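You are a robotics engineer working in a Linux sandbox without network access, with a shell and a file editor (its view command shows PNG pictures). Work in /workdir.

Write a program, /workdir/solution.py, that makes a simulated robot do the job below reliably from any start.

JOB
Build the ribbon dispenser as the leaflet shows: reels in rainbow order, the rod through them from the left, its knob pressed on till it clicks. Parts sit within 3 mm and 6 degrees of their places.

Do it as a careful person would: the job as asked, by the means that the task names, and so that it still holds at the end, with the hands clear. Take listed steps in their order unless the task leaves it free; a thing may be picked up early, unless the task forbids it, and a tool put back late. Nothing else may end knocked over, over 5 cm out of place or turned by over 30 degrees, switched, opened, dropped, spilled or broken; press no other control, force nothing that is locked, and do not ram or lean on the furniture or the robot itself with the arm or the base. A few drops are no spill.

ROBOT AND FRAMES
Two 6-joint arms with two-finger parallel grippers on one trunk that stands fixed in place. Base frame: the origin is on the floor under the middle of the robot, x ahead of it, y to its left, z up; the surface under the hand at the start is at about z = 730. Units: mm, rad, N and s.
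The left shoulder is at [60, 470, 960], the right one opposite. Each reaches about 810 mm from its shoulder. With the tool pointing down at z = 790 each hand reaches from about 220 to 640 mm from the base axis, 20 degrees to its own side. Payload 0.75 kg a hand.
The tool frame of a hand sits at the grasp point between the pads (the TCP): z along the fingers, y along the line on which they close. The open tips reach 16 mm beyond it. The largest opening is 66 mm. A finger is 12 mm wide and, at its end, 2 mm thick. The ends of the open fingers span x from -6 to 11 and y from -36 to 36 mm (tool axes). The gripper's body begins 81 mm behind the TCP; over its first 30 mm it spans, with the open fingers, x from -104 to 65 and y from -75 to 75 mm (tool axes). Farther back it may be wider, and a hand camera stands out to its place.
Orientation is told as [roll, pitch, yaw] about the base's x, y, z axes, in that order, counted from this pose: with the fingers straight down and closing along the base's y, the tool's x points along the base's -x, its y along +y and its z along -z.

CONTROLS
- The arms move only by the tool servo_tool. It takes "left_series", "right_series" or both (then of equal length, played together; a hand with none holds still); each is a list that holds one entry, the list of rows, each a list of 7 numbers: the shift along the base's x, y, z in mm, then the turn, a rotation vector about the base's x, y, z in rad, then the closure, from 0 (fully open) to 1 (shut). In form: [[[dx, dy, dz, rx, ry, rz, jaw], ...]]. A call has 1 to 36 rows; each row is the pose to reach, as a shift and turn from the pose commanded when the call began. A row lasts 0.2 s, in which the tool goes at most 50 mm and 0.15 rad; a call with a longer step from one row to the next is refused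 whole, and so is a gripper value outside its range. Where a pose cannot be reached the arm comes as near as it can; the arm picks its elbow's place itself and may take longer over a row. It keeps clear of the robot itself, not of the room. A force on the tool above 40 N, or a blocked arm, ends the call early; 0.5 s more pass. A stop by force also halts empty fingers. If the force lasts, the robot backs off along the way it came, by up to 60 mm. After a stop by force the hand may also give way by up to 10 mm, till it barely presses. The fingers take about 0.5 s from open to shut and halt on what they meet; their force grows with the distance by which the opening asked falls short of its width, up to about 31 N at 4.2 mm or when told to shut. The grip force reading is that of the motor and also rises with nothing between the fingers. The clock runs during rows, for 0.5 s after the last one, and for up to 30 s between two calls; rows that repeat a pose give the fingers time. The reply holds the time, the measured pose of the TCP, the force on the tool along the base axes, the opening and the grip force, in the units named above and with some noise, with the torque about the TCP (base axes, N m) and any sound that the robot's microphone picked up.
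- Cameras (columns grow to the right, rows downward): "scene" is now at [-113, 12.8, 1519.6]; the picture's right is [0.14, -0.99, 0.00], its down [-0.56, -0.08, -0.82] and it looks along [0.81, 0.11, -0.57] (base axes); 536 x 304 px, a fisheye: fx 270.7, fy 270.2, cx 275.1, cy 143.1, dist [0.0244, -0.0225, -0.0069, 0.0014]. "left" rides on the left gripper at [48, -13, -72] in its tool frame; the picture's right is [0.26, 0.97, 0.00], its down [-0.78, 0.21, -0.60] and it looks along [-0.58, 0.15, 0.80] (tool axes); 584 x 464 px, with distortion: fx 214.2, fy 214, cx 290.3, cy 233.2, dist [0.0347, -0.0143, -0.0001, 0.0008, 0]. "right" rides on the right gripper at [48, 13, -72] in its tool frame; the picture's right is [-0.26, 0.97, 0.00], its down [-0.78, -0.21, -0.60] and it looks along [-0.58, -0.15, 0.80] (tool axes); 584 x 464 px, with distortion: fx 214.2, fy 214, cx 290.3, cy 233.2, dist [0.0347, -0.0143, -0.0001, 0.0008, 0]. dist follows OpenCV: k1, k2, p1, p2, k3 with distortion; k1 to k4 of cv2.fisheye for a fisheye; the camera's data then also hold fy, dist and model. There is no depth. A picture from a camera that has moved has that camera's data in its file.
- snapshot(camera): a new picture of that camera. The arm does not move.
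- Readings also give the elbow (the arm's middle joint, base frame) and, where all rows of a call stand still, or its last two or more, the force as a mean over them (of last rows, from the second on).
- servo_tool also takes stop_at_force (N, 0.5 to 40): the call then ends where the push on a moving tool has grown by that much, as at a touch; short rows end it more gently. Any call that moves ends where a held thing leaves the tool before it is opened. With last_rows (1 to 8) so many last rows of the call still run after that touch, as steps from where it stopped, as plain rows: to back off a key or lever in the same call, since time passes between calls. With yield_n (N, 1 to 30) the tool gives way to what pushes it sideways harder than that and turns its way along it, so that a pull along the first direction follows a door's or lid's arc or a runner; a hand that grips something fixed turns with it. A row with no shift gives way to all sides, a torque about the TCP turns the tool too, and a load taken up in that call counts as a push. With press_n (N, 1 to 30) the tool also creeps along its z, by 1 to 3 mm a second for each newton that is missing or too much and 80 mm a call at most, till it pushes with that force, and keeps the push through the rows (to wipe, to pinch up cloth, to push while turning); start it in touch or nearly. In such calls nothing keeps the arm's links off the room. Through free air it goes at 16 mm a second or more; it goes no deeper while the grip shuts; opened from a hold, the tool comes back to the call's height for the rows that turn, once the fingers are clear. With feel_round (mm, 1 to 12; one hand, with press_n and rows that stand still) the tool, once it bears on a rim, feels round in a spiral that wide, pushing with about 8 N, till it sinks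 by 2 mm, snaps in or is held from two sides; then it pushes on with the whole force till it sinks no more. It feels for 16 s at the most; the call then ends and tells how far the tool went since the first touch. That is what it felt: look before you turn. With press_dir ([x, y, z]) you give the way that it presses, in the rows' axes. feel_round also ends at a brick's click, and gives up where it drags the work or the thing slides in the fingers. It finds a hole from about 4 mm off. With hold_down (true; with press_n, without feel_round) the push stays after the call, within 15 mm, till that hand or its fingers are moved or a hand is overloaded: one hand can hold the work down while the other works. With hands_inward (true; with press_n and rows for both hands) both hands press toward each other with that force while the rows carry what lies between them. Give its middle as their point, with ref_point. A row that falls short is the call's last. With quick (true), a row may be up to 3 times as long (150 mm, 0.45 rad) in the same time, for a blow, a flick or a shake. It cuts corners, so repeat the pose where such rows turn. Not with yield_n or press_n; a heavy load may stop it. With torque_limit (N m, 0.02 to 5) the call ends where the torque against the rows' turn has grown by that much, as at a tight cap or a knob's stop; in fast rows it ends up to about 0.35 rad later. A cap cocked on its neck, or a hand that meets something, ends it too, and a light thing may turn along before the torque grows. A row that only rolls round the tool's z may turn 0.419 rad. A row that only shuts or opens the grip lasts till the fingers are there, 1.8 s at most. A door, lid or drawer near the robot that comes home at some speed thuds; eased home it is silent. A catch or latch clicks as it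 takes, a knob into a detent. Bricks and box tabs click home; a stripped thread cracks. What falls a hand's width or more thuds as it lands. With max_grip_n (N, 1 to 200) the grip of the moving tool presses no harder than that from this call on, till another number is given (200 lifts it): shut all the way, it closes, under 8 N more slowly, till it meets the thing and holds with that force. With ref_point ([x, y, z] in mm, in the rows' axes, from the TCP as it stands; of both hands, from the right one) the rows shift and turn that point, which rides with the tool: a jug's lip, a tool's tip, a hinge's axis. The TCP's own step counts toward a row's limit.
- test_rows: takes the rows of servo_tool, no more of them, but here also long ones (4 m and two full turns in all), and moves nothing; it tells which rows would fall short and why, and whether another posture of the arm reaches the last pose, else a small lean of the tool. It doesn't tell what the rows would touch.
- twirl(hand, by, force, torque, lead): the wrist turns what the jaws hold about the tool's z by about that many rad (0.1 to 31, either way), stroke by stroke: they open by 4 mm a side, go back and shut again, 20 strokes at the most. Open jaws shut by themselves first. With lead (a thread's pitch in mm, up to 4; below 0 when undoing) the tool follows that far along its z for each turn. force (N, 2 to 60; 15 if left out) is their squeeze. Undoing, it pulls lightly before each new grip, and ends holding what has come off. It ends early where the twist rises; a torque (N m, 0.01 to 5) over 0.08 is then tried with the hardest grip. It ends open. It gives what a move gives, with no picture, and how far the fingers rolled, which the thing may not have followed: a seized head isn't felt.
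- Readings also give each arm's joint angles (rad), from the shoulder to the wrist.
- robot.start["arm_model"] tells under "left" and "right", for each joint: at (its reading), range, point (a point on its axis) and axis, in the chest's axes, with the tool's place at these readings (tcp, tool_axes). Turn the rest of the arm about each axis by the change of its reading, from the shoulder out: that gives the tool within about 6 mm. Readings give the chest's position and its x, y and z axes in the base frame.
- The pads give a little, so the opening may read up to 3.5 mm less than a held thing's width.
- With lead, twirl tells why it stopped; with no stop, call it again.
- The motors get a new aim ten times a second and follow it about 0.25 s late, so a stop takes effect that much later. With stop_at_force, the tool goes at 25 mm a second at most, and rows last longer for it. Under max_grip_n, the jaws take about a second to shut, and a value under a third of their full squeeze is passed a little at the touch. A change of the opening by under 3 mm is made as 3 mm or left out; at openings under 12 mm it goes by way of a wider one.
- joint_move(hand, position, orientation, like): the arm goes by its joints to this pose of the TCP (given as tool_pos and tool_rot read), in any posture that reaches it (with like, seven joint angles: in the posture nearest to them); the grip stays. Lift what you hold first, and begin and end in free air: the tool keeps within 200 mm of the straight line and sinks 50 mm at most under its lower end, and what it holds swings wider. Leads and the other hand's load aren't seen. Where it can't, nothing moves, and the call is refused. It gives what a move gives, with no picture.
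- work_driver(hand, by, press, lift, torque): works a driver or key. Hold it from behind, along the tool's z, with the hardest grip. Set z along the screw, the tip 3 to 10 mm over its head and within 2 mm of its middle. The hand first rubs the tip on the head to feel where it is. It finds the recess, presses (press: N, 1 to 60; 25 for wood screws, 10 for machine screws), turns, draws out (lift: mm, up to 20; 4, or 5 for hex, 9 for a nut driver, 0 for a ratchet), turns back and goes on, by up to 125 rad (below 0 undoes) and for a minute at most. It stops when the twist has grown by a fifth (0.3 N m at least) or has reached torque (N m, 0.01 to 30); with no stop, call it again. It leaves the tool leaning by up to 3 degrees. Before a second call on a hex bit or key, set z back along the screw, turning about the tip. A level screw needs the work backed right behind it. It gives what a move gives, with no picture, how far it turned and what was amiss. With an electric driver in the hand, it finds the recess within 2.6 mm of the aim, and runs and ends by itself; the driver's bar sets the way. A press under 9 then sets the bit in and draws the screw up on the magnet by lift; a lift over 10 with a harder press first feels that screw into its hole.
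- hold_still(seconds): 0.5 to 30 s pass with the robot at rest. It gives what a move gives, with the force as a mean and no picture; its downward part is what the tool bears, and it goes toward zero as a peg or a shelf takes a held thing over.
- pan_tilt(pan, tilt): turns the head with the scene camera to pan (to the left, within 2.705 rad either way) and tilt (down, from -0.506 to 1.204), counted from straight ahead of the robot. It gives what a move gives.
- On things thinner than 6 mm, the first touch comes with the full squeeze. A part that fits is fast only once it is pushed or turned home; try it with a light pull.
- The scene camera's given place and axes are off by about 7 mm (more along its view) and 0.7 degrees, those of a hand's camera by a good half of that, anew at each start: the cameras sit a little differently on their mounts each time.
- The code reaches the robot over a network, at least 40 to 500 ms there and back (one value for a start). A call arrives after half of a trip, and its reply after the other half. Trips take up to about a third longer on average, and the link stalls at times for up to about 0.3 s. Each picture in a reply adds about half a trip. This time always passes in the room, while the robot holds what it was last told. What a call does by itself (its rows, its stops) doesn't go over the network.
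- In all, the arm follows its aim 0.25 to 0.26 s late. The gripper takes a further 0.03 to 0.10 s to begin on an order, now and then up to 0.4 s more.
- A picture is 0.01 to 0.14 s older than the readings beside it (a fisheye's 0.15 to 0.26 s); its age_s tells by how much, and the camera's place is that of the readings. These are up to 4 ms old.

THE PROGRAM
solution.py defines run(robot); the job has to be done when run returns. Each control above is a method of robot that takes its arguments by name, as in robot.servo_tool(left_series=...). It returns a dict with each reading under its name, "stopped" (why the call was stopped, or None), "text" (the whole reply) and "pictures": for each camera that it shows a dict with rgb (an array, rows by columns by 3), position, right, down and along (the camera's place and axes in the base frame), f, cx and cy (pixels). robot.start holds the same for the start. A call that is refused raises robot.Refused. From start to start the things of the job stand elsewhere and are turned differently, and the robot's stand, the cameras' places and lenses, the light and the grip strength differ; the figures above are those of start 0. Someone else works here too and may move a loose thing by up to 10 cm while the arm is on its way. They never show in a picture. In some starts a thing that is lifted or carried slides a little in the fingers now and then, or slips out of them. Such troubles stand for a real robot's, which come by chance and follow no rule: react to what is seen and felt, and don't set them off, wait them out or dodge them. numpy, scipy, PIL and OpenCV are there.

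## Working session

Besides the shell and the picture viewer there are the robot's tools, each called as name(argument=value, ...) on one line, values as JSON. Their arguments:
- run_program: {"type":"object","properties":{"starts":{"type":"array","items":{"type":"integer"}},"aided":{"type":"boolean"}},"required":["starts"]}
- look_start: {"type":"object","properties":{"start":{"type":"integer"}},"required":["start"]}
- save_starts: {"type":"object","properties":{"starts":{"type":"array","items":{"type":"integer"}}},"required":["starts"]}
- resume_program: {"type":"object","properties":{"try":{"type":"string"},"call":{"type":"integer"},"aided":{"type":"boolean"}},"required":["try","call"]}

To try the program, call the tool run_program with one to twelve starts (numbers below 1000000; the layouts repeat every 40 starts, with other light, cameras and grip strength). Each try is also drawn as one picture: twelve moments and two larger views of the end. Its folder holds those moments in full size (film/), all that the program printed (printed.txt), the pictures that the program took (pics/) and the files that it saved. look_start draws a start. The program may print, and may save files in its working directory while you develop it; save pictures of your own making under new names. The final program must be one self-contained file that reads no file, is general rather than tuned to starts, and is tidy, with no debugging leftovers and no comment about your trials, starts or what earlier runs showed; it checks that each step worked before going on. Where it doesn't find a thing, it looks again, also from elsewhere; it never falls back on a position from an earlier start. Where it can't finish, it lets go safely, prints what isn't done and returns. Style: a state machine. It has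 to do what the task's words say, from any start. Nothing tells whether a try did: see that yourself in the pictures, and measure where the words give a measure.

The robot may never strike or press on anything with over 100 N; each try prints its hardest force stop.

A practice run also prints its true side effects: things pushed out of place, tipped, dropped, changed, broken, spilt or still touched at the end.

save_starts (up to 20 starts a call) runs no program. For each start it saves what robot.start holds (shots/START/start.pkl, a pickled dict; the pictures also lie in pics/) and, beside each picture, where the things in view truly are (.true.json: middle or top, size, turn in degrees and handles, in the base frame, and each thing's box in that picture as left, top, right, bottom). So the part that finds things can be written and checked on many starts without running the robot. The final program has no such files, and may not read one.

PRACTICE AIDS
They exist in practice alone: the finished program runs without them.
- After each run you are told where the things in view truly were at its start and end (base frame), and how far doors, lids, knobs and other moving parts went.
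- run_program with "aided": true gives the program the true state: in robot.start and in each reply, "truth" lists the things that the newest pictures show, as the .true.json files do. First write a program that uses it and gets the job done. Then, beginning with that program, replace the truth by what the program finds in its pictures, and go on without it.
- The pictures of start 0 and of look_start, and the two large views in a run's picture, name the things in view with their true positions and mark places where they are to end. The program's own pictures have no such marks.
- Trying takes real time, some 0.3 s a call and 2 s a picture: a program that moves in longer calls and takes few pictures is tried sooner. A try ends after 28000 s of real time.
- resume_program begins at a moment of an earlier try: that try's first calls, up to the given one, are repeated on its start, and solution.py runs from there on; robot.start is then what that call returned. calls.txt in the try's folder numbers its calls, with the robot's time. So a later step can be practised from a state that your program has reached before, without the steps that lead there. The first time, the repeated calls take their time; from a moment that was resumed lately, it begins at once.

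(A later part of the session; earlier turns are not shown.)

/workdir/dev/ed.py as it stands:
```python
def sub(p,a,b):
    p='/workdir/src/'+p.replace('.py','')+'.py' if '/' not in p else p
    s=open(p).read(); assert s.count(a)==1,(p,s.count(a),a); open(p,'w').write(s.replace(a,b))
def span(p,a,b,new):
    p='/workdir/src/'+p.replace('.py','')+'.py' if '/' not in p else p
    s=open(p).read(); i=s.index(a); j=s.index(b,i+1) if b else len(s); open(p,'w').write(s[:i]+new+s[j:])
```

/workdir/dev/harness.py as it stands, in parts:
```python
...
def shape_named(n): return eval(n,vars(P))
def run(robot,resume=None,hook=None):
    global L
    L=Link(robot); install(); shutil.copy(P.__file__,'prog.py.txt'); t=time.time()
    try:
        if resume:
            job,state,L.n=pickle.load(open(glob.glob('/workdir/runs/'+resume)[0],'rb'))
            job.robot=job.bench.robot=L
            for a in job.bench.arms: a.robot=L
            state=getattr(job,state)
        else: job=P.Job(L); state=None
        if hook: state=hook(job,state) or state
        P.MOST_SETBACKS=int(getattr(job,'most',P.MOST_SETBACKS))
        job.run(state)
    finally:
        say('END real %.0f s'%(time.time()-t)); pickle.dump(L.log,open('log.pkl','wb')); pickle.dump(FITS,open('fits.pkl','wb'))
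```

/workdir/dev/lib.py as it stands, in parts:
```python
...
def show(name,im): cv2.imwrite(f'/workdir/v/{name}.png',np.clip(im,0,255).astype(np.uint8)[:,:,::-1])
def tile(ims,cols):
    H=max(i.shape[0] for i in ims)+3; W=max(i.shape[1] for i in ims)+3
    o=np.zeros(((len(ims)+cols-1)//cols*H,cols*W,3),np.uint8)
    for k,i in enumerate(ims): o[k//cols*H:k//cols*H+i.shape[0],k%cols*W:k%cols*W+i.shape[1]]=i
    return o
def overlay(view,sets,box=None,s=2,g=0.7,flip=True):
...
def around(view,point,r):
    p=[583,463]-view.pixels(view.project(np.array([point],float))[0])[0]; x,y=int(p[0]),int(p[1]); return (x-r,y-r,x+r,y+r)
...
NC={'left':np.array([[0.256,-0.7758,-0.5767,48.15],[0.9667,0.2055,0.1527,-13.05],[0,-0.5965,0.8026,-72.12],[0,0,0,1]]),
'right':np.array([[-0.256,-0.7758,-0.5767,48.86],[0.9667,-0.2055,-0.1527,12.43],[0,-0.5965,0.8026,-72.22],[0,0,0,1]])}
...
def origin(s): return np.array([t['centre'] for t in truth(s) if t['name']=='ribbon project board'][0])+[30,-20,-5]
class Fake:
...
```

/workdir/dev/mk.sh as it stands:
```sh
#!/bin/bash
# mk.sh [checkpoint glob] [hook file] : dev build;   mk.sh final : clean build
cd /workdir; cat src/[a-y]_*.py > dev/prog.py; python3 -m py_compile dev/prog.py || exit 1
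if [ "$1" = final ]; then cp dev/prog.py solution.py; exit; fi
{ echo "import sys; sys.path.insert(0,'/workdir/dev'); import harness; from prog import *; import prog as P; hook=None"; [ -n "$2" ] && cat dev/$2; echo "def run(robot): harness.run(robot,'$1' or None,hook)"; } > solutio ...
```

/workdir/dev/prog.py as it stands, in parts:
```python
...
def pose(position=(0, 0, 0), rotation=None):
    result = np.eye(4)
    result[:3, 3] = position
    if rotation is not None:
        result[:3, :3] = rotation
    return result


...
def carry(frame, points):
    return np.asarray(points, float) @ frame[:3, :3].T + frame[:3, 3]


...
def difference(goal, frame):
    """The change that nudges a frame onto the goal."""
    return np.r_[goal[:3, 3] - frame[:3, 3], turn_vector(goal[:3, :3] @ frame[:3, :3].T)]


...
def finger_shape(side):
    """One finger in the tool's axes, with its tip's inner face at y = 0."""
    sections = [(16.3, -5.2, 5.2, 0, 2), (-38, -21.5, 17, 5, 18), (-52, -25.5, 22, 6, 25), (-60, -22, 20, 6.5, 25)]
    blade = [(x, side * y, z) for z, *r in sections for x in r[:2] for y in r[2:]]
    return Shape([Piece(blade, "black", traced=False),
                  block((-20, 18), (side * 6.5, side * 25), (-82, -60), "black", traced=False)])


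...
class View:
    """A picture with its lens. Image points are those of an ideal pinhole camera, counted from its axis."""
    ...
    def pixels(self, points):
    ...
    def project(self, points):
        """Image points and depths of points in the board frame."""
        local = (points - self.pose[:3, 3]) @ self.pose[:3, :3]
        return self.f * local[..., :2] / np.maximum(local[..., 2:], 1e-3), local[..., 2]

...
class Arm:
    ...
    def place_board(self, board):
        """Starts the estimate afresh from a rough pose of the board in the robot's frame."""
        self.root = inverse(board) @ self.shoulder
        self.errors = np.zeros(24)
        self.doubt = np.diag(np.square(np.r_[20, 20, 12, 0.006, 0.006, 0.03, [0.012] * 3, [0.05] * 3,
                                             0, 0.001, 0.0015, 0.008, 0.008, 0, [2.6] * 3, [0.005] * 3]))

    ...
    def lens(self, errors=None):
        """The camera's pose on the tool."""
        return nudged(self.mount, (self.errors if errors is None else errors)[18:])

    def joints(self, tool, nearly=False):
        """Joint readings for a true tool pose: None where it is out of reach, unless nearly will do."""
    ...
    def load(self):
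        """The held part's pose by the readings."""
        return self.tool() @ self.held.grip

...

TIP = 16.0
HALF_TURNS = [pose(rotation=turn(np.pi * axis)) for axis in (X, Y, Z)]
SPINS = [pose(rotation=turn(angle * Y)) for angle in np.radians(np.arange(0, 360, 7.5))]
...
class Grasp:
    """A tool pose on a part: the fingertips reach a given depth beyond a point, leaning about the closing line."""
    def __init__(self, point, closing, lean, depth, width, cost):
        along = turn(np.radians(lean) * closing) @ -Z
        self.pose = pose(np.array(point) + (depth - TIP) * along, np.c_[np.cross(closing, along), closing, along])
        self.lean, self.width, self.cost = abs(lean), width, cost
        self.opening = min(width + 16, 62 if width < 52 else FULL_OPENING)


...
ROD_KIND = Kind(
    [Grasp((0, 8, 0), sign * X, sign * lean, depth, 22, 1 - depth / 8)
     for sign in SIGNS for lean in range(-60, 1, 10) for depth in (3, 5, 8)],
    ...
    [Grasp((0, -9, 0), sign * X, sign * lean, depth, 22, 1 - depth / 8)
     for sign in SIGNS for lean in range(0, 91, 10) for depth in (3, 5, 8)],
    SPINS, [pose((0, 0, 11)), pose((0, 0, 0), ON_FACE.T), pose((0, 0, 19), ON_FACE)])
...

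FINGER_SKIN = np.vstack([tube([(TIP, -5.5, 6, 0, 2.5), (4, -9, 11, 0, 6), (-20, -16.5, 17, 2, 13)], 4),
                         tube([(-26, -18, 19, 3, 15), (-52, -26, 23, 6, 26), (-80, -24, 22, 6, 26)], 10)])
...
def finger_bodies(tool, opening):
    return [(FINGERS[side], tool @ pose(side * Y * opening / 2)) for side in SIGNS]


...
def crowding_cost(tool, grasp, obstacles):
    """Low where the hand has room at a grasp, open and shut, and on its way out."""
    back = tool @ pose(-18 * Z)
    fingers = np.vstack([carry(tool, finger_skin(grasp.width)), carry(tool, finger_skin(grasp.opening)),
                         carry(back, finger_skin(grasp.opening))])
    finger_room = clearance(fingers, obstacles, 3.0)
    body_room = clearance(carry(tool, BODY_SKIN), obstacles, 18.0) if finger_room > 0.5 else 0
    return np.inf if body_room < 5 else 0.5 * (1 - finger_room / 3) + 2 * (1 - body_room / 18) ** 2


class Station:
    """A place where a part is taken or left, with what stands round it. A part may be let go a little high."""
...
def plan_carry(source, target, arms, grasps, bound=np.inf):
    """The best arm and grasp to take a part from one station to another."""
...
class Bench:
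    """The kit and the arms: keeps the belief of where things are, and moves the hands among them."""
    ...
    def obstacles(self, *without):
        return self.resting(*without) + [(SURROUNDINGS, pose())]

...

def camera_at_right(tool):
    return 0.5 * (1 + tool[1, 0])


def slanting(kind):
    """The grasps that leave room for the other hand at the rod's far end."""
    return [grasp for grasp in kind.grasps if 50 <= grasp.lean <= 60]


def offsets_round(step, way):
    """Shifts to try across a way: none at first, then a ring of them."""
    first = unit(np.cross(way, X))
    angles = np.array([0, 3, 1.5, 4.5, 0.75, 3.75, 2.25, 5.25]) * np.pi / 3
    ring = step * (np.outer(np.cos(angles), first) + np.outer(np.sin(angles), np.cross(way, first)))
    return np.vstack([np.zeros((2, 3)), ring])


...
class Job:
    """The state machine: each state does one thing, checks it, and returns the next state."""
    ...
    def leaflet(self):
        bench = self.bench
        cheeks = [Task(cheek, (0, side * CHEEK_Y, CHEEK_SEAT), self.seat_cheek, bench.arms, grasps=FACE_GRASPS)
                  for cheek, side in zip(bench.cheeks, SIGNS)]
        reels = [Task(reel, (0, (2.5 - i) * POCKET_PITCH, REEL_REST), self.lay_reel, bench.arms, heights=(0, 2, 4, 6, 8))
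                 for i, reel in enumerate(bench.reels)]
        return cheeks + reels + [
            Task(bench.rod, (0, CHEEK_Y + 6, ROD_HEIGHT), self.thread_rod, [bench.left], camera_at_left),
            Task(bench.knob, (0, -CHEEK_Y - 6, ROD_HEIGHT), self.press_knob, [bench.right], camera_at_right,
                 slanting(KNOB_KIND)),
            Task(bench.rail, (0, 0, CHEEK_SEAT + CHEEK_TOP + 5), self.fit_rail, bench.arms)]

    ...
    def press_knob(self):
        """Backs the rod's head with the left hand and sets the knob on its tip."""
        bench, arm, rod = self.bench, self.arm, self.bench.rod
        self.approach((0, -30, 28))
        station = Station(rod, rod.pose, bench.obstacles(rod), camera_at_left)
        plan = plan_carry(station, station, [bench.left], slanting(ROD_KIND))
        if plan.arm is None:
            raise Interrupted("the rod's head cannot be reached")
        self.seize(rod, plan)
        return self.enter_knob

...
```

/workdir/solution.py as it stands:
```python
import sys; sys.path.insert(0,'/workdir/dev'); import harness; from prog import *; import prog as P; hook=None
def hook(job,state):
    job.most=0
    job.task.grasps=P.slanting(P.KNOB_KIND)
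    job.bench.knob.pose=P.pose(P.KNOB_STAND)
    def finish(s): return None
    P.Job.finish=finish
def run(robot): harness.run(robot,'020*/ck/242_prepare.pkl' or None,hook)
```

View /workdir/v/a.png

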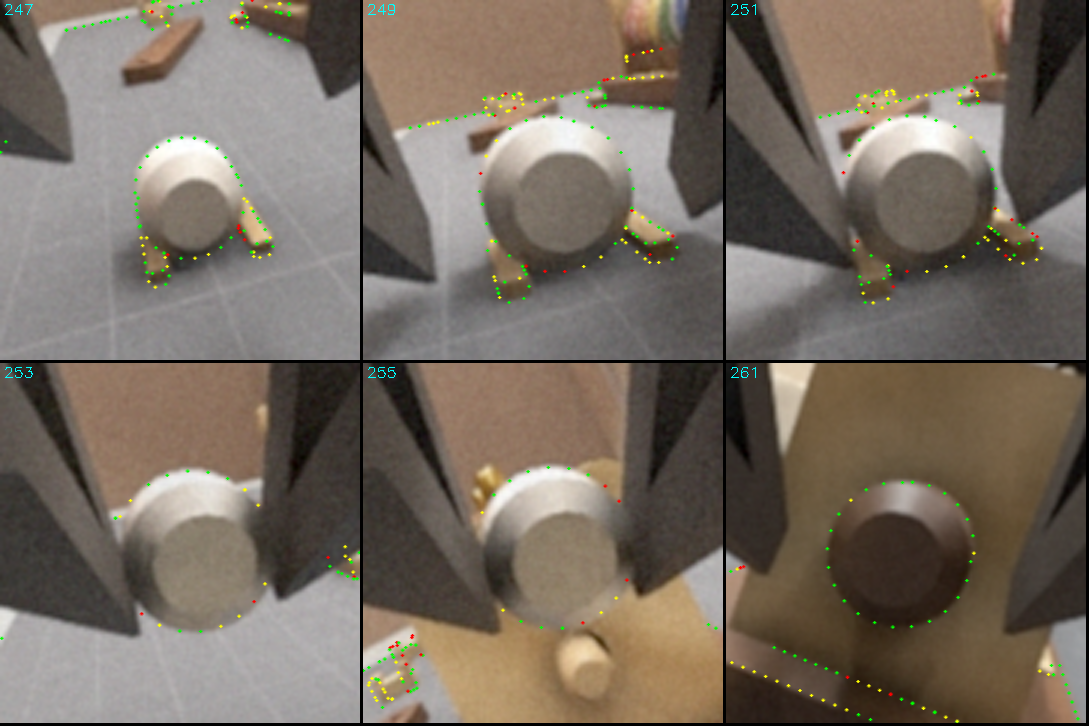

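```bash
cd /workdir/dev; export OMP_NUM_THREADS=1 OPENBLAS_NUM_THREADS=1; cat lib.py | head -70; cat t10.py
```

```text
import glob, pickle, json, time, sys, os
for _f in sorted(glob.glob('/workdir/src/[a-y]_*.py')): exec(compile(open(_f).read(),_f,'exec'))
np.set_printoptions(precision=2,suppress=True,linewidth=170)
def pics(run):
    L=pickle.load(open(glob.glob(f'/workdir/runs/{run}*/log.pkl')[0],'rb')); out=[]; last=None
    for n,k,r in L:
        if 'left_tool_pos' in r: last=r
        for c,p in (r.get('pictures') or {}).items(): out.append((c,p,last,r))
    return out
def show(name,im): cv2.imwrite(f'/workdir/v/{name}.png',np.clip(im,0,255).astype(np.uint8)[:,:,::-1])
def tile(ims,cols):
    H=max(i.shape[0] for i in ims)+3; W=max(i.shape[1] for i in ims)+3
    o=np.zeros(((len(ims)+cols-1)//cols*H,cols*W,3),np.uint8)
    for k,i in enumerate(ims): o[k//cols*H:k//cols*H+i.shape[0],k%cols*W:k%cols*W+i.shape[1]]=i
    return o
def overlay(view,sets,box=None,s=2,g=0.7,flip=True):
    im=(255*(view.rgb/255)**g).astype(np.uint8); H,W=im.shape[:2]
    if flip: im=im[::-1,::-1]
    x0,y0,x1,y1=box or (0,0,W,H)
    im=cv2.copyMakeBorder(np.ascontiguousarray(im),400,400,400,400,0)
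    im=cv2.resize(im[400+y0:400+y1,400+x0:400+x1],None,fx=s,fy=s,interpolation=cv2.INTER_CUBIC)
    for t in sets:
        if not len(t.points): continue
        gap,w=t.match(view,t.points,1.0); px=view.pixels(view.project(t.points)[0])
        if flip: px=[W-1,H-1]-px
        for p,gp,ww in zip((px-[x0,y0]+.5)*s-.5,gap,w):
            c=(0,255,0) if abs(gp)<.5 and ww>.03 else (255,255,0) if abs(gp)<1.2 and ww>.01 else (255,0,0)
            cv2.circle(im,(int(p[0]*8),int(p[1]*8)),8,c,-1,cv2.LINE_AA,3)
    return im
def around(view,point,r):
    p=[583,463]-view.pixels(view.project(np.array([point],float))[0])[0]; x,y=int(p[0]),int(p[1]); return (x-r,y-r,x+r,y+r)
def kit(rail=None):
    b=[(BOARD,pose()),(BASE,pose())]+[(CHEEK,pose((x,y,0))) for x,y in CHEEK_STANDS]+[(ROD,pose(ROD_STAND)),(KNOB,pose(KNOB_STAND))]
    b+=[(REELS[c],pose((x,y,27))) for c,(x,y) in zip(['yellow','blue','orange','green','red','purple'],REEL_STANDS)]
    if rail is not None: b.append((RAIL,pose((rail[0],rail[1],5),turn([0,0,np.radians(rail[2]+90)]))))
    return b
NC={'left':np.array([[0.256,-0.7758,-0.5767,48.15],[0.9667,0.2055,0.1527,-13.05],[0,-0.5965,0.8026,-72.12],[0,0,0,1]]),
'right':np.array([[-0.256,-0.7758,-0.5767,48.86],[0.9667,-0.2055,-0.1527,12.43],[0,-0.5965,0.8026,-72.22],[0,0,0,1]])}
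for _h in NC: _u,_s,_v=np.linalg.svd(NC[_h][:3,:3]); NC[_h][:3,:3]=_u@_v
def fingers(tool,w): return [(FINGERS[s],tool@pose((0,s*w/2,0))) for s in SIGNS]
def truth(s):
    T={}
    for f in glob.glob(f'/workdir/shots/{s}/pics/*.true.json'):
        for t in json.load(open(f))['things']: T[(t['name'],tuple(t['centre']))]=t
    return list(T.values())
def origin(s): return np.array([t['centre'] for t in truth(s) if t['name']=='ribbon project board'][0])+[30,-20,-5]
class Fake:
    def __init__(s,n): s.start=pickle.load(open(f'/workdir/shots/{n}/start.pkl','rb'))
    def snapshot(s,camera): return s.start
from lib import *
print(len(FINGER_SKIN),len(BODY_SKIN))
seen=set()
for s in [34,18,5,9,10,6,0,15][int(sys.argv[1])::2]:
    O=origin(s); r=Fake(s); arms=[Arm(r,h) for h in('left','right')]
    for a in arms: a.place_board(pose(O))
    rl=[t for t in truth(s) if t['name']=='tie rail'][0]
    P=[Part('c',CHEEK_KIND,CHEEK,'maple',pose((x,y,0))) for x,y in CHEEK_STANDS]; G=[pose((0,y,6)) for y in(-76.5,76.5)]
    st=dict(zip(['yellow','blue','orange','green','red','purple'],REEL_STANDS))
    for i,c in enumerate(RAINBOW): P.append(Part(c[0],REEL_KIND,REELS[c],c,pose((*st[c],27.3)))); G.append(pose((0,56.25-22.5*i,43.5)))
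    P+=[Part('R',ROD_KIND,ROD,'maple',pose(ROD_STAND)),Part('K',KNOB_KIND,KNOB,'white',pose(KNOB_STAND)),Part('T',RAIL_KIND,RAIL,'walnut',pose((*(rl['centre']-O)[:2],5),turn(Z*np.radians(rl['yaw']+90))))]
    G+=[pose((0,82.5,45)),pose((0,-82.5,45)),pose((0,0,85))]
    o=''; t=time.time(); new=tuple(O) not in seen; seen.add(tuple(O))
    for p,g in zip(P,G):
        if new or p.name=='T':
            obs=[(BOARD,pose()),(BASE,pose()),(SURROUNDINGS,pose())]+[(q.shape,q.pose) for q in P if q is not p]
            pl=plan_carry(p,Station(p,p.pose,obs),Station(p,g,obs,None,(0,2,4,6,8) if p.kind is REEL_KIND else (0,)),arms)
            o+=' %s%s%.1f'%(p.name+("^%d"%round(pl.end[2,3]-g[2,3]) if pl.end[2,3]>g[2,3]+.1 else ""),"<" if pl.arm.side>0 else ">",pl.cost) if pl.arm else ' %s---'%p.name
        p.pose=g
    print(s,O[:2].astype(int),o,'%.0fs'%(time.time()-t),flush=True)
```

```bash
cd /workdir/dev; export OMP_NUM_THREADS=1 OPENBLAS_NUM_THREADS=1; cat > t15.py <<'E'
from lib import *
import prog
run=glob.glob('/workdir/runs/022*')[0]; ims=[]
for n in (249,251,261):
    v,b,prior,cov=pickle.load(open(f'{run}/views/{n:03d}.pkl','rb')); v.rgb=v.rgb.astype(np.float32)
    fs=[(eval(s),f) for s,f in b if s and s.startswith('FING')][:2]
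    c=(fs[0][1][:3,3]+fs[1][1][:3,3])/2+fs[0][1][:3,2]*10
    box=around(v,c,70); im=overlay(v,[],box,5,.6)
    for s,f in fs:
        side=np.sign(s.corners[:,1].sum())
        for x,col in((-6,(255,0,0)),(0,(255,255,255)),(6,(0,255,0)),(11,(0,255,255))):
          for z in (16,8,0):
            p=[583,463]-v.pixels(v.project(carry(f,[(x,0,z)]))[0])[0]; p=(p-box[:2]+.5)*5-.5
            cv2.circle(im,(int(p[0]),int(p[1])),2,col,-1)
    print(n,[carry(f,[(6,0,16)]).round(1) for s,f in fs])
    ims.append(im)
show('a',tile(ims[:2],2))
E
python3 t15.py
```

```text
249 [array([[-112.4, -242.5,    4.1]]), array([[-150.8, -241.6,    4.3]])]
251 [array([[-118.6, -242.5,    4.3]]), array([[-143.4, -242. ,    4.4]])]
261 [array([[-18.8,  92.5,  39. ]]), array([[18.4, 92.6, 34.1]])]
```

View /workdir/v/a.png

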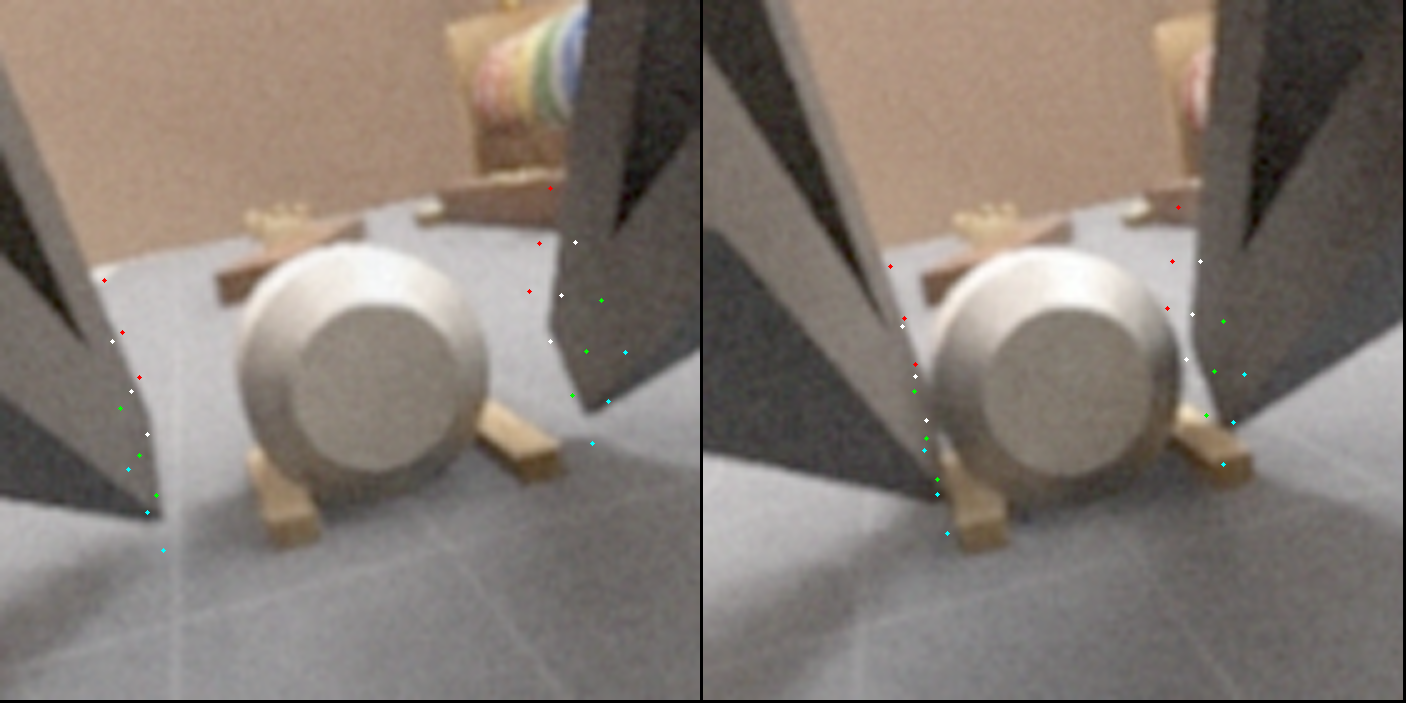

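```bash
cd /workdir/dev; export OMP_NUM_THREADS=1 OPENBLAS_NUM_THREADS=1; cat fing.py; cat > t16.py <<'E'
from lib import *
sys.path.insert(0,'.'); import harness,prog
for f in sorted(glob.glob('/workdir/runs/018*/ck/*choose*'))[::2]+glob.glob('/workdir/runs/022*/ck/*finish*'):
    job,st,n=pickle.load(open(f,'rb'))
    print(n,[(a.errors[18:21].round(1),np.degrees(a.errors[21:]).round(2),np.sqrt(np.diag(a.doubt)[18:21]).round(1)) for a in job.bench.arms])
ims=[]
for s,h in((0,'left'),(0,'right'),(5,'left'),(5,'right')):
    r=Fake(s); a=Arm(r,h); v=View(r.start['pictures'][h]); v.pose=a.mount
    if s==0: v.pose=getattr(job.bench,h).lens()
    box=around(v,(0,0,0),100); box=(box[0],box[1]+25,box[2],box[3]-55); im=overlay(v,[],box,3.5,.5)
    for sh,f in finger_bodies(pose(),66):
        P=carry(f,sh.pieces[0].corners)
        for p in P:
            p=[583,463]-v.pixels(v.project(p[None])[0])[0]; p=(p-box[:2]+.5)*3.5-.5
            cv2.circle(im,(int(p[0]),int(p[1])),2,(0,255,0),-1)
    ims.append(im)
show('a',tile(ims,2))
E
python3 t16.py; rm -f trace.txt
```

```text
from lib import *
from scipy.optimize import least_squares
# lines on the +y finger: start, end, a point on the darker side
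LINES=[[(-5.0,0.1,15),(-23.5,6,-46),(0,3,-15)],[(-4.5,0,16),(4.5,0,16),(0,1,5)],[(5.2,2.3,15),(14,12,-25),(0,3,-10)],
 [(-1.2,2,-5),(-19,6.7,-53),(0,5,-40)],[(-18.5,6.85,-55.4),(-8,6.85,-55.4),(-10,5,-45)],[(2,6.85,-55.4),(12,6.85,-55.4),(5,7,-60)],
 [(2.5,2.9,-16),(8.3,5,-42),(12,4,-25)]]
LINES=np.array(LINES,float)
def samples(L,w):
    out=[]
    for s in(-1,1):
        for k,(a,b,c) in enumerate(L):
            n=max(6,int(np.linalg.norm(LINES[k,1]-LINES[k,0])/1.5)); t=(np.arange(n)+.5)/n; m=np.array([1,s,1]); o=np.array([0,s*w/2,0])
            out.append(np.c_[(a+t[:,None]*(b-a))*m+o,np.tile(unit(b-a)*m,(n,1)),np.tile(c*m+o,(n,1)),np.full(n,k),t,np.full(n,s)])
    return np.vstack(out)
def traces(v,L,w,reach):
    S=samples(L,w); sp,nr,d=v.across(S[:,:3],S[:,3:6]); ok=v.shows(sp,d); 
    near=np.sign(v.pose[1,3])==S[:,11]
    ok&=~(near&(S[:,9]>=5)); S,sp,nr=S[ok],sp[ok],nr[ok]
    nr*=np.sign(((sp-v.project(S[:,6:9])[0])*nr).sum(1))[:,None]
    off,col=v.profiles(sp,nr,reach+3,2.5); g=col.mean(2); sl=2*gaussian_filter1d(g,1.8,axis=1,order=1,mode='nearest')
    pl,h=peaks(off,sl,0.6); rel=h/(g[:,1:-1]+8); dark=np.minimum(g[:,1:-1],np.roll(g,5,1)[:,1:-1])<75
    t=Traces(S[:,:3],sp,nr,pl,(np.abs(pl)<=reach)*dark*rel**2/(rel**2+.06**2)); t.S=S; return t
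def fitcam(v,L,w,prior,reaches):
    for reach in reaches:
        t=traces(v,L,w,reach)
        def terms(f,width):
            v.pose=f; p=-v.pull(t.points,t.normals); return (np.c_[p,np.cross(t.points-f[:3,3],p)],*t.match(v,t.points,width))
        v.pose,C=solve(v.pose,prior,spread(3,.3),terms,reach)
    return t.match(v,t.points,1)[1].sum()
if __name__=='__main__':
    D=[]
    for s in range(40):
        st=pickle.load(open(f'/workdir/shots/{s}/start.pkl','rb'))
        for h in NC: D.append((h,(s,h),View(st['pictures'][h]),66.))
    P=pics('006')
    for i in(3,4,5,9,10,11): D.append((P[i][0],(23,P[i][0]),View(P[i][1]),P[i][2][P[i][0]+'_gripper_width']))
    L=LINES.copy(); cams={}
    for h,k,v,w in D:
        if k in cams: continue
        best=None
        for d in [(0,0,0)]+list(itertools.product((-3,3),(-3,3),(0,))):
            v.pose=shifted(NC[h],d); sc=fitcam(v,L,w,NC[h],(14,8,4))
            if best is None or sc>best[0]: best=(sc,v.pose)
        cams[k]=best[1]
    keys=list(cams)
    for it,reach in enumerate((5,4,3,2,2,2)):
        N=len(keys)*6; H=np.zeros((N+len(L)*6,)*2); g=np.zeros(len(H)); scs=[]
        for h,k,v,w in D:
            v.pose=cams[k]; t=traces(v,L,w,reach); gap,wt=t.match(v,t.points,reach*.4); scs.append(t.match(v,t.points,1)[1].sum()); p=v.pull(t.points,t.normals)
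            J=np.zeros((len(gap),len(H))); j=keys.index(k)*6; J[:,j:j+6]=np.c_[-p,np.cross(t.points-v.pose[:3,3],-p)]
            pm=p*np.c_[np.ones(len(p)),t.S[:,11],np.ones(len(p))]
            for r in range(len(p)):
                c=N+int(t.S[r,9])*6; J[r,c:c+3]=pm[r]*(1-t.S[r,10]); J[r,c+3:c+6]=pm[r]*t.S[r,10]
            H+=J.T@(J*wt[:,None]); g+=J.T@(gap*wt)
        K=np.linalg.inv(spread(2.5,.25))
        for j,k in enumerate(keys): H[6*j:6*j+6,6*j:6*j+6]+=K; g[6*j:6*j+6]+=K@difference(NC[k[1]],cams[k])
        H[N:,N:]+=np.eye(len(L)*6)*.05; g[N:]+=.05*(LINES-L)[:,:2].ravel()
        x=np.linalg.solve(H,g)
        for j,k in enumerate(keys): cams[k]=nudged(cams[k],x[6*j:6*j+6])
        L[:,:2]+=x[N:].reshape(-1,2,3); print(np.percentile(scs,[0,10,50,90]))
    print(np.round(L[:,:2],2).tolist())
    for h in NC:
        E=np.array([difference(cams[k],NC[h]) for k in keys if k[1]==h])*[1,1,1,57,57,57]; print(h,E.mean(0),E.std(0),np.abs(E).max(0), difference(cams[(23,h)],NC[h])*[1,1,1,57,57,57])
    pickle.dump((L,cams),open('fing.pkl','wb'))
    ims=[]
    for i in(0,7,80,82,83,85):
        h,k,v,w=D[i]; v.pose=cams[k]; ims.append(overlay(v,[traces(v,L,w,2)],(0,0,584,320),1.2,.5))
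    show('a',tile(ims,2))
32 [(array([4.5, 0.6, 1.4]), array([-0.2, -0.2, -0.1]), array([0.3, 0.4, 1. ])), (array([-1. , -1.6, -0.2]), array([ 0.4, -0. , -0. ]), array([0.3, 0.4, 1. ]))]
95 [(array([ 4.9,  0.3, -0.6]), array([-0.1, -0.2, -0.1]), array([0.2, 0.3, 0.7])), (array([-0.9, -1.7, -0.3]), array([ 0.4, -0. , -0. ]), array([0.2, 0.3, 0.8]))]
138 [(array([ 4.9,  0.3, -0.6]), array([-0.1, -0.2, -0.1]), array([0.2, 0.3, 0.7])), (array([-0.9, -2.2,  0.2]), array([ 0.3, -0. , -0. ]), array([0.2, 0.3, 0.6]))]
176 [(array([ 4.9,  0.3, -0.6]), array([-0.1, -0.2, -0.1]), array([0.2, 0.3, 0.7])), (array([-0.9, -2.1,  0.4]), array([ 0.4, -0. , -0. ]), array([0.2, 0.3, 0.6]))]
211 [(array([ 4.9,  0.3, -0.6]), array([-0.1, -0.2, -0.1]), array([0.2, 0.3, 0.7])), (array([-1. , -2.1,  0.4]), array([ 0.4, -0. , -0. ]), array([0.2, 0.3, 0.5]))]
261 [(array([ 5.2, -0. , -1.7]), array([-0.2, -0.2, -0.1]), array([0.2, 0.3, 0.5])), (array([-1. , -2.1,  0.5]), array([ 0.4, -0. , -0. ]), array([0.2, 0.3, 0.3]))]
```

View /workdir/v/a.png

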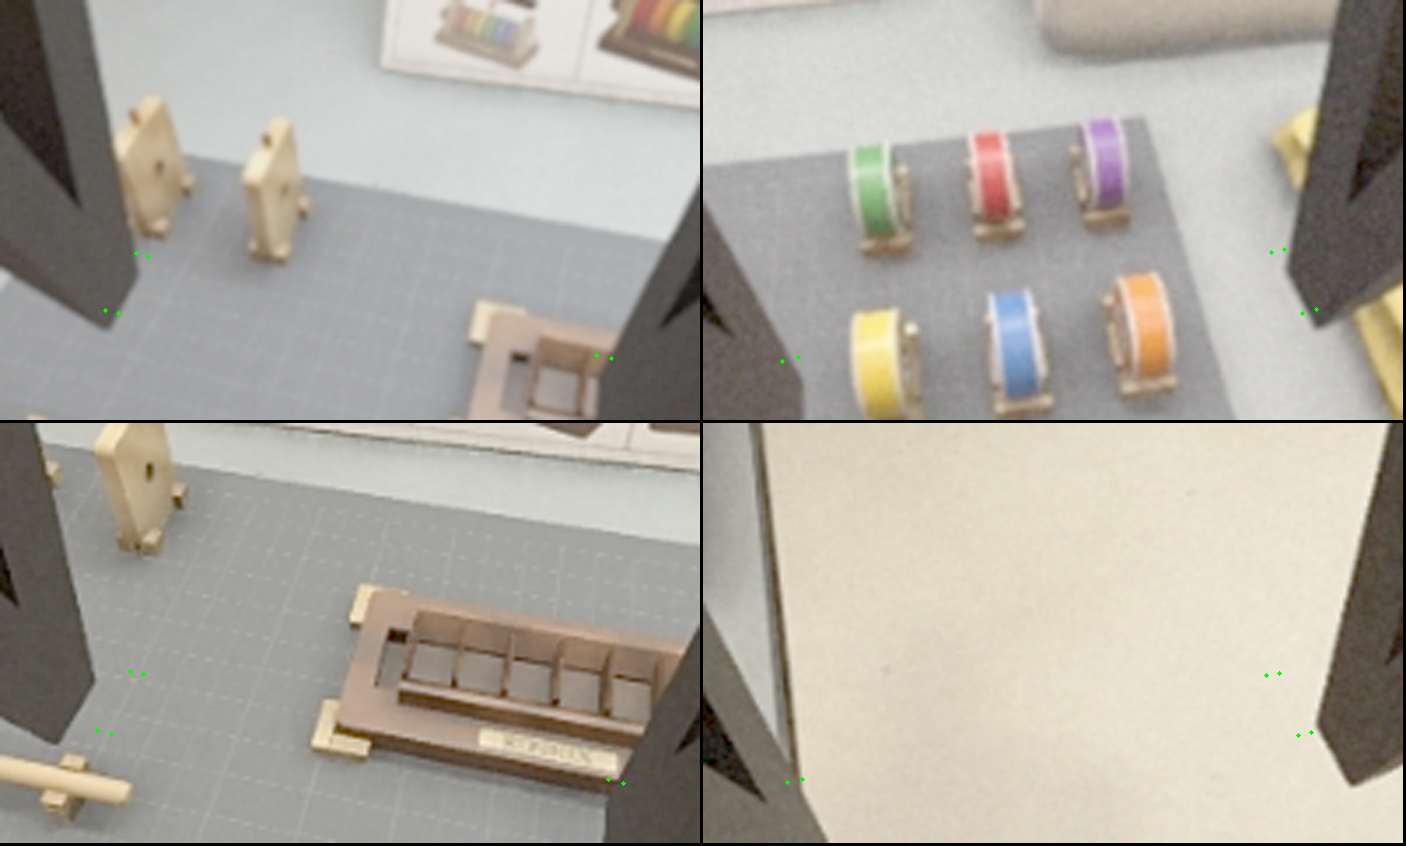

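```bash
cd /workdir/dev; export OMP_NUM_THREADS=1 OPENBLAS_NUM_THREADS=1; cat > t17.py <<'E'
from lib import *
L,cams=pickle.load(open('fing.pkl','rb')); print(L[:,:2].reshape(-1,6))
for h in NC:
    G=np.array([difference(Arm(Fake(s),h).mount,NC[h]) for s in range(0,40,4)])*[1,1,1,57,57,57]
    E=np.array([difference(cams[(s,h)],NC[h]) for s in range(40)])*[1,1,1,57,57,57]
    print(h,'given',G.mean(0),G.std(0),'fit',E.mean(0),E.std(0),'start0',E[0], 'given0',G[0])
E
python3 t17.py; python3 -c "
import pickle;s=pickle.load(open('/workdir/shots/0/start.pkl','rb'));print(s['arm_model']['left'])"
```

```text
[[ -2.5    0.23  14.12 -23.96   6.12 -45.82]
 [ -4.48   0.37  16.22   4.48  -0.22  16.36]
 [  7.79   3.89  15.97  17.98  12.64 -23.83]
 [  0.26   2.37  -5.48 -16.88   7.01 -53.72]
 [-18.5    7.16 -55.25  -8.01   7.27 -55.23]
 [  2.     7.46 -55.23  12.     7.46 -55.23]
 [  4.6    3.89 -15.5    9.9    5.77 -41.62]]
left given [-0.07  0.05 -0.03  0.01 -0.02  0.02] [0.13 0.16 0.09 0.05 0.08 0.06] fit [ 0.49  0.69 -0.39 -0.04 -0.   -0.04] [2.76 2.28 2.95 0.19 0.15 0.18] start0 [ 4.63  0.34 -1.16 -0.18 -0.09  0.03] given0 [-0.24  0.21  0.08  0.03  0.    0.04]
right given [-0.04 -0.01  0.    0.03 -0.    0.01] [0.11 0.14 0.13 0.04 0.07 0.08] fit [-0.61  0.13  0.37 -0.    0.   -0.01] [1.87 2.45 2.09 0.22 0.22 0.13] start0 [-1.31 -1.84  0.84  0.37  0.08 -0.05] given0 [-0.27 -0.09  0.04 -0.04 -0.05  0.  ]
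{'at': [0.96342, 0.55763, 0.00017, 0.90216, 0.00209, 1.70152, 0.95819], 'range': [[-3.05433, 3.05433], [-1.81514, 1.22173], [0.0, 0.0], [0.03491, 3.10669], [-3.05433, 3.05433], [-1.8326, 2.19911], [-3.05433, 3.05433]], 'point': [[60.0, 470.0, -48.0], [60.0, 470.0, 0.0], [60.0, 470.0, 0.0], [179.4, 298.2, 223.1], [292.9, 135.0, 245.2], [349.6, 53.3, 256.3], [348.3, 54.9, 151.6]], 'axis': [[0.0, 0.0, -1.0], [0.8211, 0.5708, 0.0], [0.0, 0.0, 0.0], [0.8211, 0.5708, 0.0], [-0.5672, 0.8161, -0.1108], [0.8213, 0.5706, -0.0022], [0.013, -0.0149, 0.9998]], 'slides': [False, False, False, False, False, False, False], 'tcp': [347.1, 56.3, 56.6], 'tool_axes': [[-0.9999, 0.0046, 0.0123], [0.0048, 0.9999, 0.0149], [-0.0122, 0.0149, -0.9998]]}
```

```bash
cd /workdir/dev; export OMP_NUM_THREADS=1 OPENBLAS_NUM_THREADS=1; cat > /tmp/e1.py <<'E'
from ed import *
sub('b_model','(16.3, -5.2, 5.2, 0, 2), (-38, -21.5, 17, 5, 18), (-52, -25.5, 22, 6, 25)','(16.3, -2.2, 7.8, 0, 2.5), (-38, -21.5, 20, 5, 18), (-52, -25.5, 22, 6, 25)')
sub('f_parts','(TIP, -5.5, 6, 0, 2.5), (4, -9, 11, 0, 6), (-20, -16.5, 17, 2, 13)','(TIP, -3, 8.4, 0, 2.5), (4, -6.5, 11.3, 0, 6), (-20, -15, 17.3, 2, 13)')
sub('f_parts','''        self.pose = pose(np.array(point) + (depth - TIP) * along, np.c_[np.cross(closing, along), closing, along])
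''','''        self.pose = pose(point, np.c_[np.cross(closing, along), closing, along]) @ pose((-PAD_MIDDLE, 0, depth - TIP))
''')
sub('f_parts','TIP = 16.0\n','TIP, PAD_MIDDLE = 16.0, 2.6\n')
sub('f_parts','Grasp((0, 8, 0), sign','Grasp((0, 9, 0), sign')
sub('f_parts','for lean in range(0, 91, 10) for depth in (3, 5, 8)','for lean in range(-60, 91, 10) for depth in (3, 5, 8)')
sub('f_parts','self.lean, self.width, self.cost = abs(lean), width, cost','self.width, self.cost = width, cost')
sub('f_parts','''    return np.inf if body_room < 5 else 0.5 * (1 - finger_room / 3) + 2 * (1 - body_room / 18) ** 2''',
'''    return np.inf if body_room < 5 else 1.5 * (1 - finger_room / 3) ** 2 + 2 * (1 - body_room / 18) ** 2''')
span('h_job','def slanting(kind):','def offsets_round(','''def end_grasps(kind, inward):
    """Grasps at one end of the rod that slant in from outside with the camera above, leaving room for the other hand."""
    return [grasp for grasp in kind.grasps if inward * grasp.pose[1, 2] > 0.45 and inward * grasp.pose[1, 0] > 0.45]


''')
sub('h_job','''camera_at_right,
                 slanting(KNOB_KIND)),''','''None,
                 end_grasps(KNOB_KIND, 1)),''')
sub('h_job','''bench.obstacles(rod), camera_at_left)''','''bench.obstacles(rod))''')
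sub('h_job','slanting(ROD_KIND)','end_grasps(ROD_KIND, -1)')
span('h_job','def camera_at_right','def end_grasps','')
E
PYTHONPATH=. python3 /tmp/e1.py; cat > t10.py <<'E'
from lib import *
seen=set()
def desc(pl):
    if not pl.arm: return '---'
    T=pl.end@pl.grasp.pose; S=pl.start@pl.grasp.pose
    return '%s%.1f lean%d/%d q6 %.1f/%.1f'%(pl.arm.name[0],pl.cost,np.degrees(np.arcsin(T[1,2])),np.degrees(np.arcsin(T[0,2])),pl.arm.joints(S)[5],pl.arm.joints(T)[5])
for s in range(40):
    O=origin(s)
    if tuple(O) in seen: continue
    seen.add(tuple(O)); r=Fake(s); b=Bench(r)
    for a in b.arms: a.place_board(pose(O))
    for c,sd in zip(b.cheeks,SIGNS): c.pose=pose((0,sd*CHEEK_Y,4))
    for i,c in enumerate(b.reels): c.pose=pose((0,56.25-22.5*i,43.5))
    p=b.rod; obs=b.obstacles(p); g=pose((0,82.5,43.4))
    o=desc(plan_carry(Station(p,p.pose,obs,camera_at_left),Station(p,g,obs,camera_at_left),[b.left],ROD_KIND.grasps)); p.pose=g
    o+=' | '+desc(plan_carry(Station(p,g,obs),Station(p,g,obs),[b.left],end_grasps(ROD_KIND,-1)))
    p=b.knob; obs=b.obstacles(p); g=pose((0,-82.5,43.4))
    o+=' | '+desc(plan_carry(Station(p,p.pose,obs),Station(p,g,obs),[b.right],end_grasps(KNOB_KIND,1)))
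    print(s,O[:2].astype(int),o,flush=True)
E
python3 t10.py
```

```text
0 [500 -50] l0.6 lean-20/7 q6 -1.7/-1.0 | l1.2 lean-29/0 q6 1.9/1.9 | r1.7 lean29/0 q6 0.9/1.6
2 [ 500 -150] l0.8 lean-20/34 q6 -1.5/-0.3 | l1.5 lean-29/19 q6 2.2/2.2 | r1.7 lean29/0 q6 0.7/1.4
3 [ 400 -100] l0.6 lean-20/0 q6 -1.7/-0.9 | l1.2 lean-29/0 q6 2.0/2.0 | r1.7 lean29/0 q6 0.4/1.3
5 [500  50] l0.6 lean-20/0 q6 -1.9/-1.3 | l1.1 lean-29/0 q6 1.6/1.6 | r1.8 lean29/0 q6 1.1/1.9
6 [ 550 -100] l0.8 lean-20/28 q6 -1.6/-0.7 | l1.4 lean-29/19 q6 2.0/2.0 | r1.7 lean29/6 q6 0.9/1.4
9 [550   0] l0.6 lean-20/7 q6 -1.8/-1.1 | l1.2 lean-29/6 q6 1.7/1.7 | r1.8 lean29/6 q6 1.1/1.7
10 [550 -50] l0.7 lean-20/14 q6 -1.7/-1.0 | l1.2 lean-29/12 q6 1.8/1.8 | r1.7 lean29/6 q6 1.0/1.6
11 [450   0] l0.6 lean-20/0 q6 -1.9/-1.1 | l1.1 lean-29/0 q6 1.7/1.7 | r1.8 lean29/0 q6 0.8/1.7
13 [ 400 -150] l0.6 lean-20/7 q6 -1.6/-0.7 | l1.3 lean-29/0 q6 2.2/2.2 | r1.7 lean29/0 q6 0.4/1.2
15 [400  50] l0.7 lean-20/0 q6 -2.1/-1.3 | l1.1 lean-29/0 q6 1.5/1.5 | r2.0 lean29/0 q6 0.7/1.8
18 [500   0] l0.6 lean-20/0 q6 -1.8/-1.1 | l1.1 lean-29/0 q6 1.7/1.7 | r1.8 lean29/0 q6 1.0/1.7
23 [400   0] l0.7 lean-20/0 q6 -2.0/-1.1 | l1.1 lean-29/0 q6 1.6/1.6 | r1.9 lean29/0 q6 0.6/1.6
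24 [450 -50] l0.6 lean-20/0 q6 -1.8/-1.0 | l1.2 lean-29/0 q6 1.8/1.8 | r1.7 lean29/0 q6 0.7/1.5
26 [ 450 -100] l0.6 lean-20/7 q6 -1.7/-0.9 | l1.2 lean-29/0 q6 2.0/2.0 | r1.7 lean29/0 q6 0.6/1.4
27 [ 450 -150] l0.6 lean-20/21 q6 -1.5/-0.6 | l1.3 lean-29/6 q6 2.2/2.2 | r1.7 lean29/0 q6 0.5/1.3
34 [450  50] l0.7 lean-20/0 q6 -2.0/-1.3 | l1.1 lean-29/0 q6 1.5/1.5 | r1.9 lean29/0 q6 0.9/1.8
39 [ 550 -150] l1.7 lean-20/41 q6 -1.5/-0.3 | l2.6 lean-29/25 q6 2.2/2.2 | r1.7 lean29/0 q6 0.8/1.4
```

```bash
cd /workdir/dev; python3 - <<'E'
from ed import *
sub('./harness.py',"""job,state,L.n=pickle.load(open(glob.glob('/workdir/runs/'+resume)[0],'rb'))
""","""job,state,L.n=U(open(glob.glob('/workdir/runs/'+resume)[0],'rb')).load()
            new=job.leaflet()
            for a,b in zip(job.tasks,new):
                b.done=a.done
                if job.task is a: job.task=b
            job.tasks=new
""")
sub('./harness.py',"def run(robot,resume","""class U(pickle.Unpickler):
    def find_class(s,m,n):
        try: return super().find_class(m,n)
        except AttributeError: return dict
def run(robot,resume""")
E
cat > k6.py <<'E'
def hook(job,state):
    job.most=0
    def finish(s): return None
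    P.Job.finish=finish
E
./mk.sh '020*/ck/242_prepare.pkl' k6.py
```

```text
(no output)
```

resume_program(try="020_start0", call=242)

```text
start 0: the program ran to its end; ended at 602 s after 55 calls; force stops 0; side effects: rd cheek0 is still touched; rd rod is still touched; rd knob is still touched; picture: runs/023_start0/film.png
truly, at the start (base frame, mm): end cheek middle [575.0, 260.0, 777.0], turned -90.0 degrees; end cheek middle [575.0, 180.0, 777.0], turned -90.0 degrees; red satin reel middle [575.0, -290.0, 763.0], turned 9.0 degrees; orange satin reel middle [475.0, -350.0, 763.0], turned 10.0 degrees; yellow satin reel middle [475.0, -230.0, 763.0], turned 15.0 degrees; green satin reel middle [575.0, -230.0, 763.0], turned 11.0 degrees; blue satin reel middle [475.0, -290.0, 763.0], turned 12.0 degrees; purple satin reel middle [575.0, -350.0, 763.0], turned 7.0 degrees; reel rod middle [404.0, 217.0, 753.0], turned 0.0 degrees; tie rail middle [396.0, -19.0, 741.0], turned 73.0 degrees; rod knob middle [371.0, -290.0, 747.0], turned 180.0 degrees; ribbon project board middle [470.0, -30.0, 741.0], turned -90.0 degrees; dispenser base middle [500.0, -50.0, 752.0], turned -90.0 degrees; folded yellow t-shirt middle [505.0, -554.0, 761.0], turned -89.0 degrees; folded yellow t-shirt middle [515.0, -550.0, 740.0], turned -91.0 degrees
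truly, at the end (base frame, mm): end cheek middle [499.0, 22.0, 782.0], turned -90.0 degrees; end cheek middle [499.0, -127.0, 782.0], turned -90.0 degrees; red satin reel middle [500.0, 5.0, 779.0], turned 0.0 degrees; orange satin reel middle [500.0, -18.0, 779.0], turned -180.0 degrees; yellow satin reel middle [500.0, -40.0, 779.0], turned 0.0 degrees; green satin reel middle [500.0, -63.0, 779.0], turned 0.0 degrees; blue satin reel middle [500.0, -85.0, 779.0], turned 0.0 degrees; purple satin reel middle [500.0, -108.0, 779.0], turned 0.0 degrees; reel rod middle [499.0, -46.0, 780.0], turned 0.0 degrees; tie rail middle [396.0, -20.0, 741.0], turned 73.0 degrees; rod knob middle [499.0, -143.0, 780.0], turned 0.0 degrees; ribbon project board middle [470.0, -31.0, 741.0], turned -90.0 degrees; dispenser base middle [500.0, -52.0, 752.0], turned -90.0 degrees; dispenser leaflet middle [857.0, -41.0, 863.0], turned -88.0 degrees; folded yellow t-shirt middle [515.0, -550.0, 740.0], turned -91.0 degrees; folded yellow t-shirt middle [505.0, -554.0, 761.0], turned -89.0 degrees
stopped in row 3 (left hand): the arm was blocked (hand on something outside); the commanded pose is now the measured one
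```

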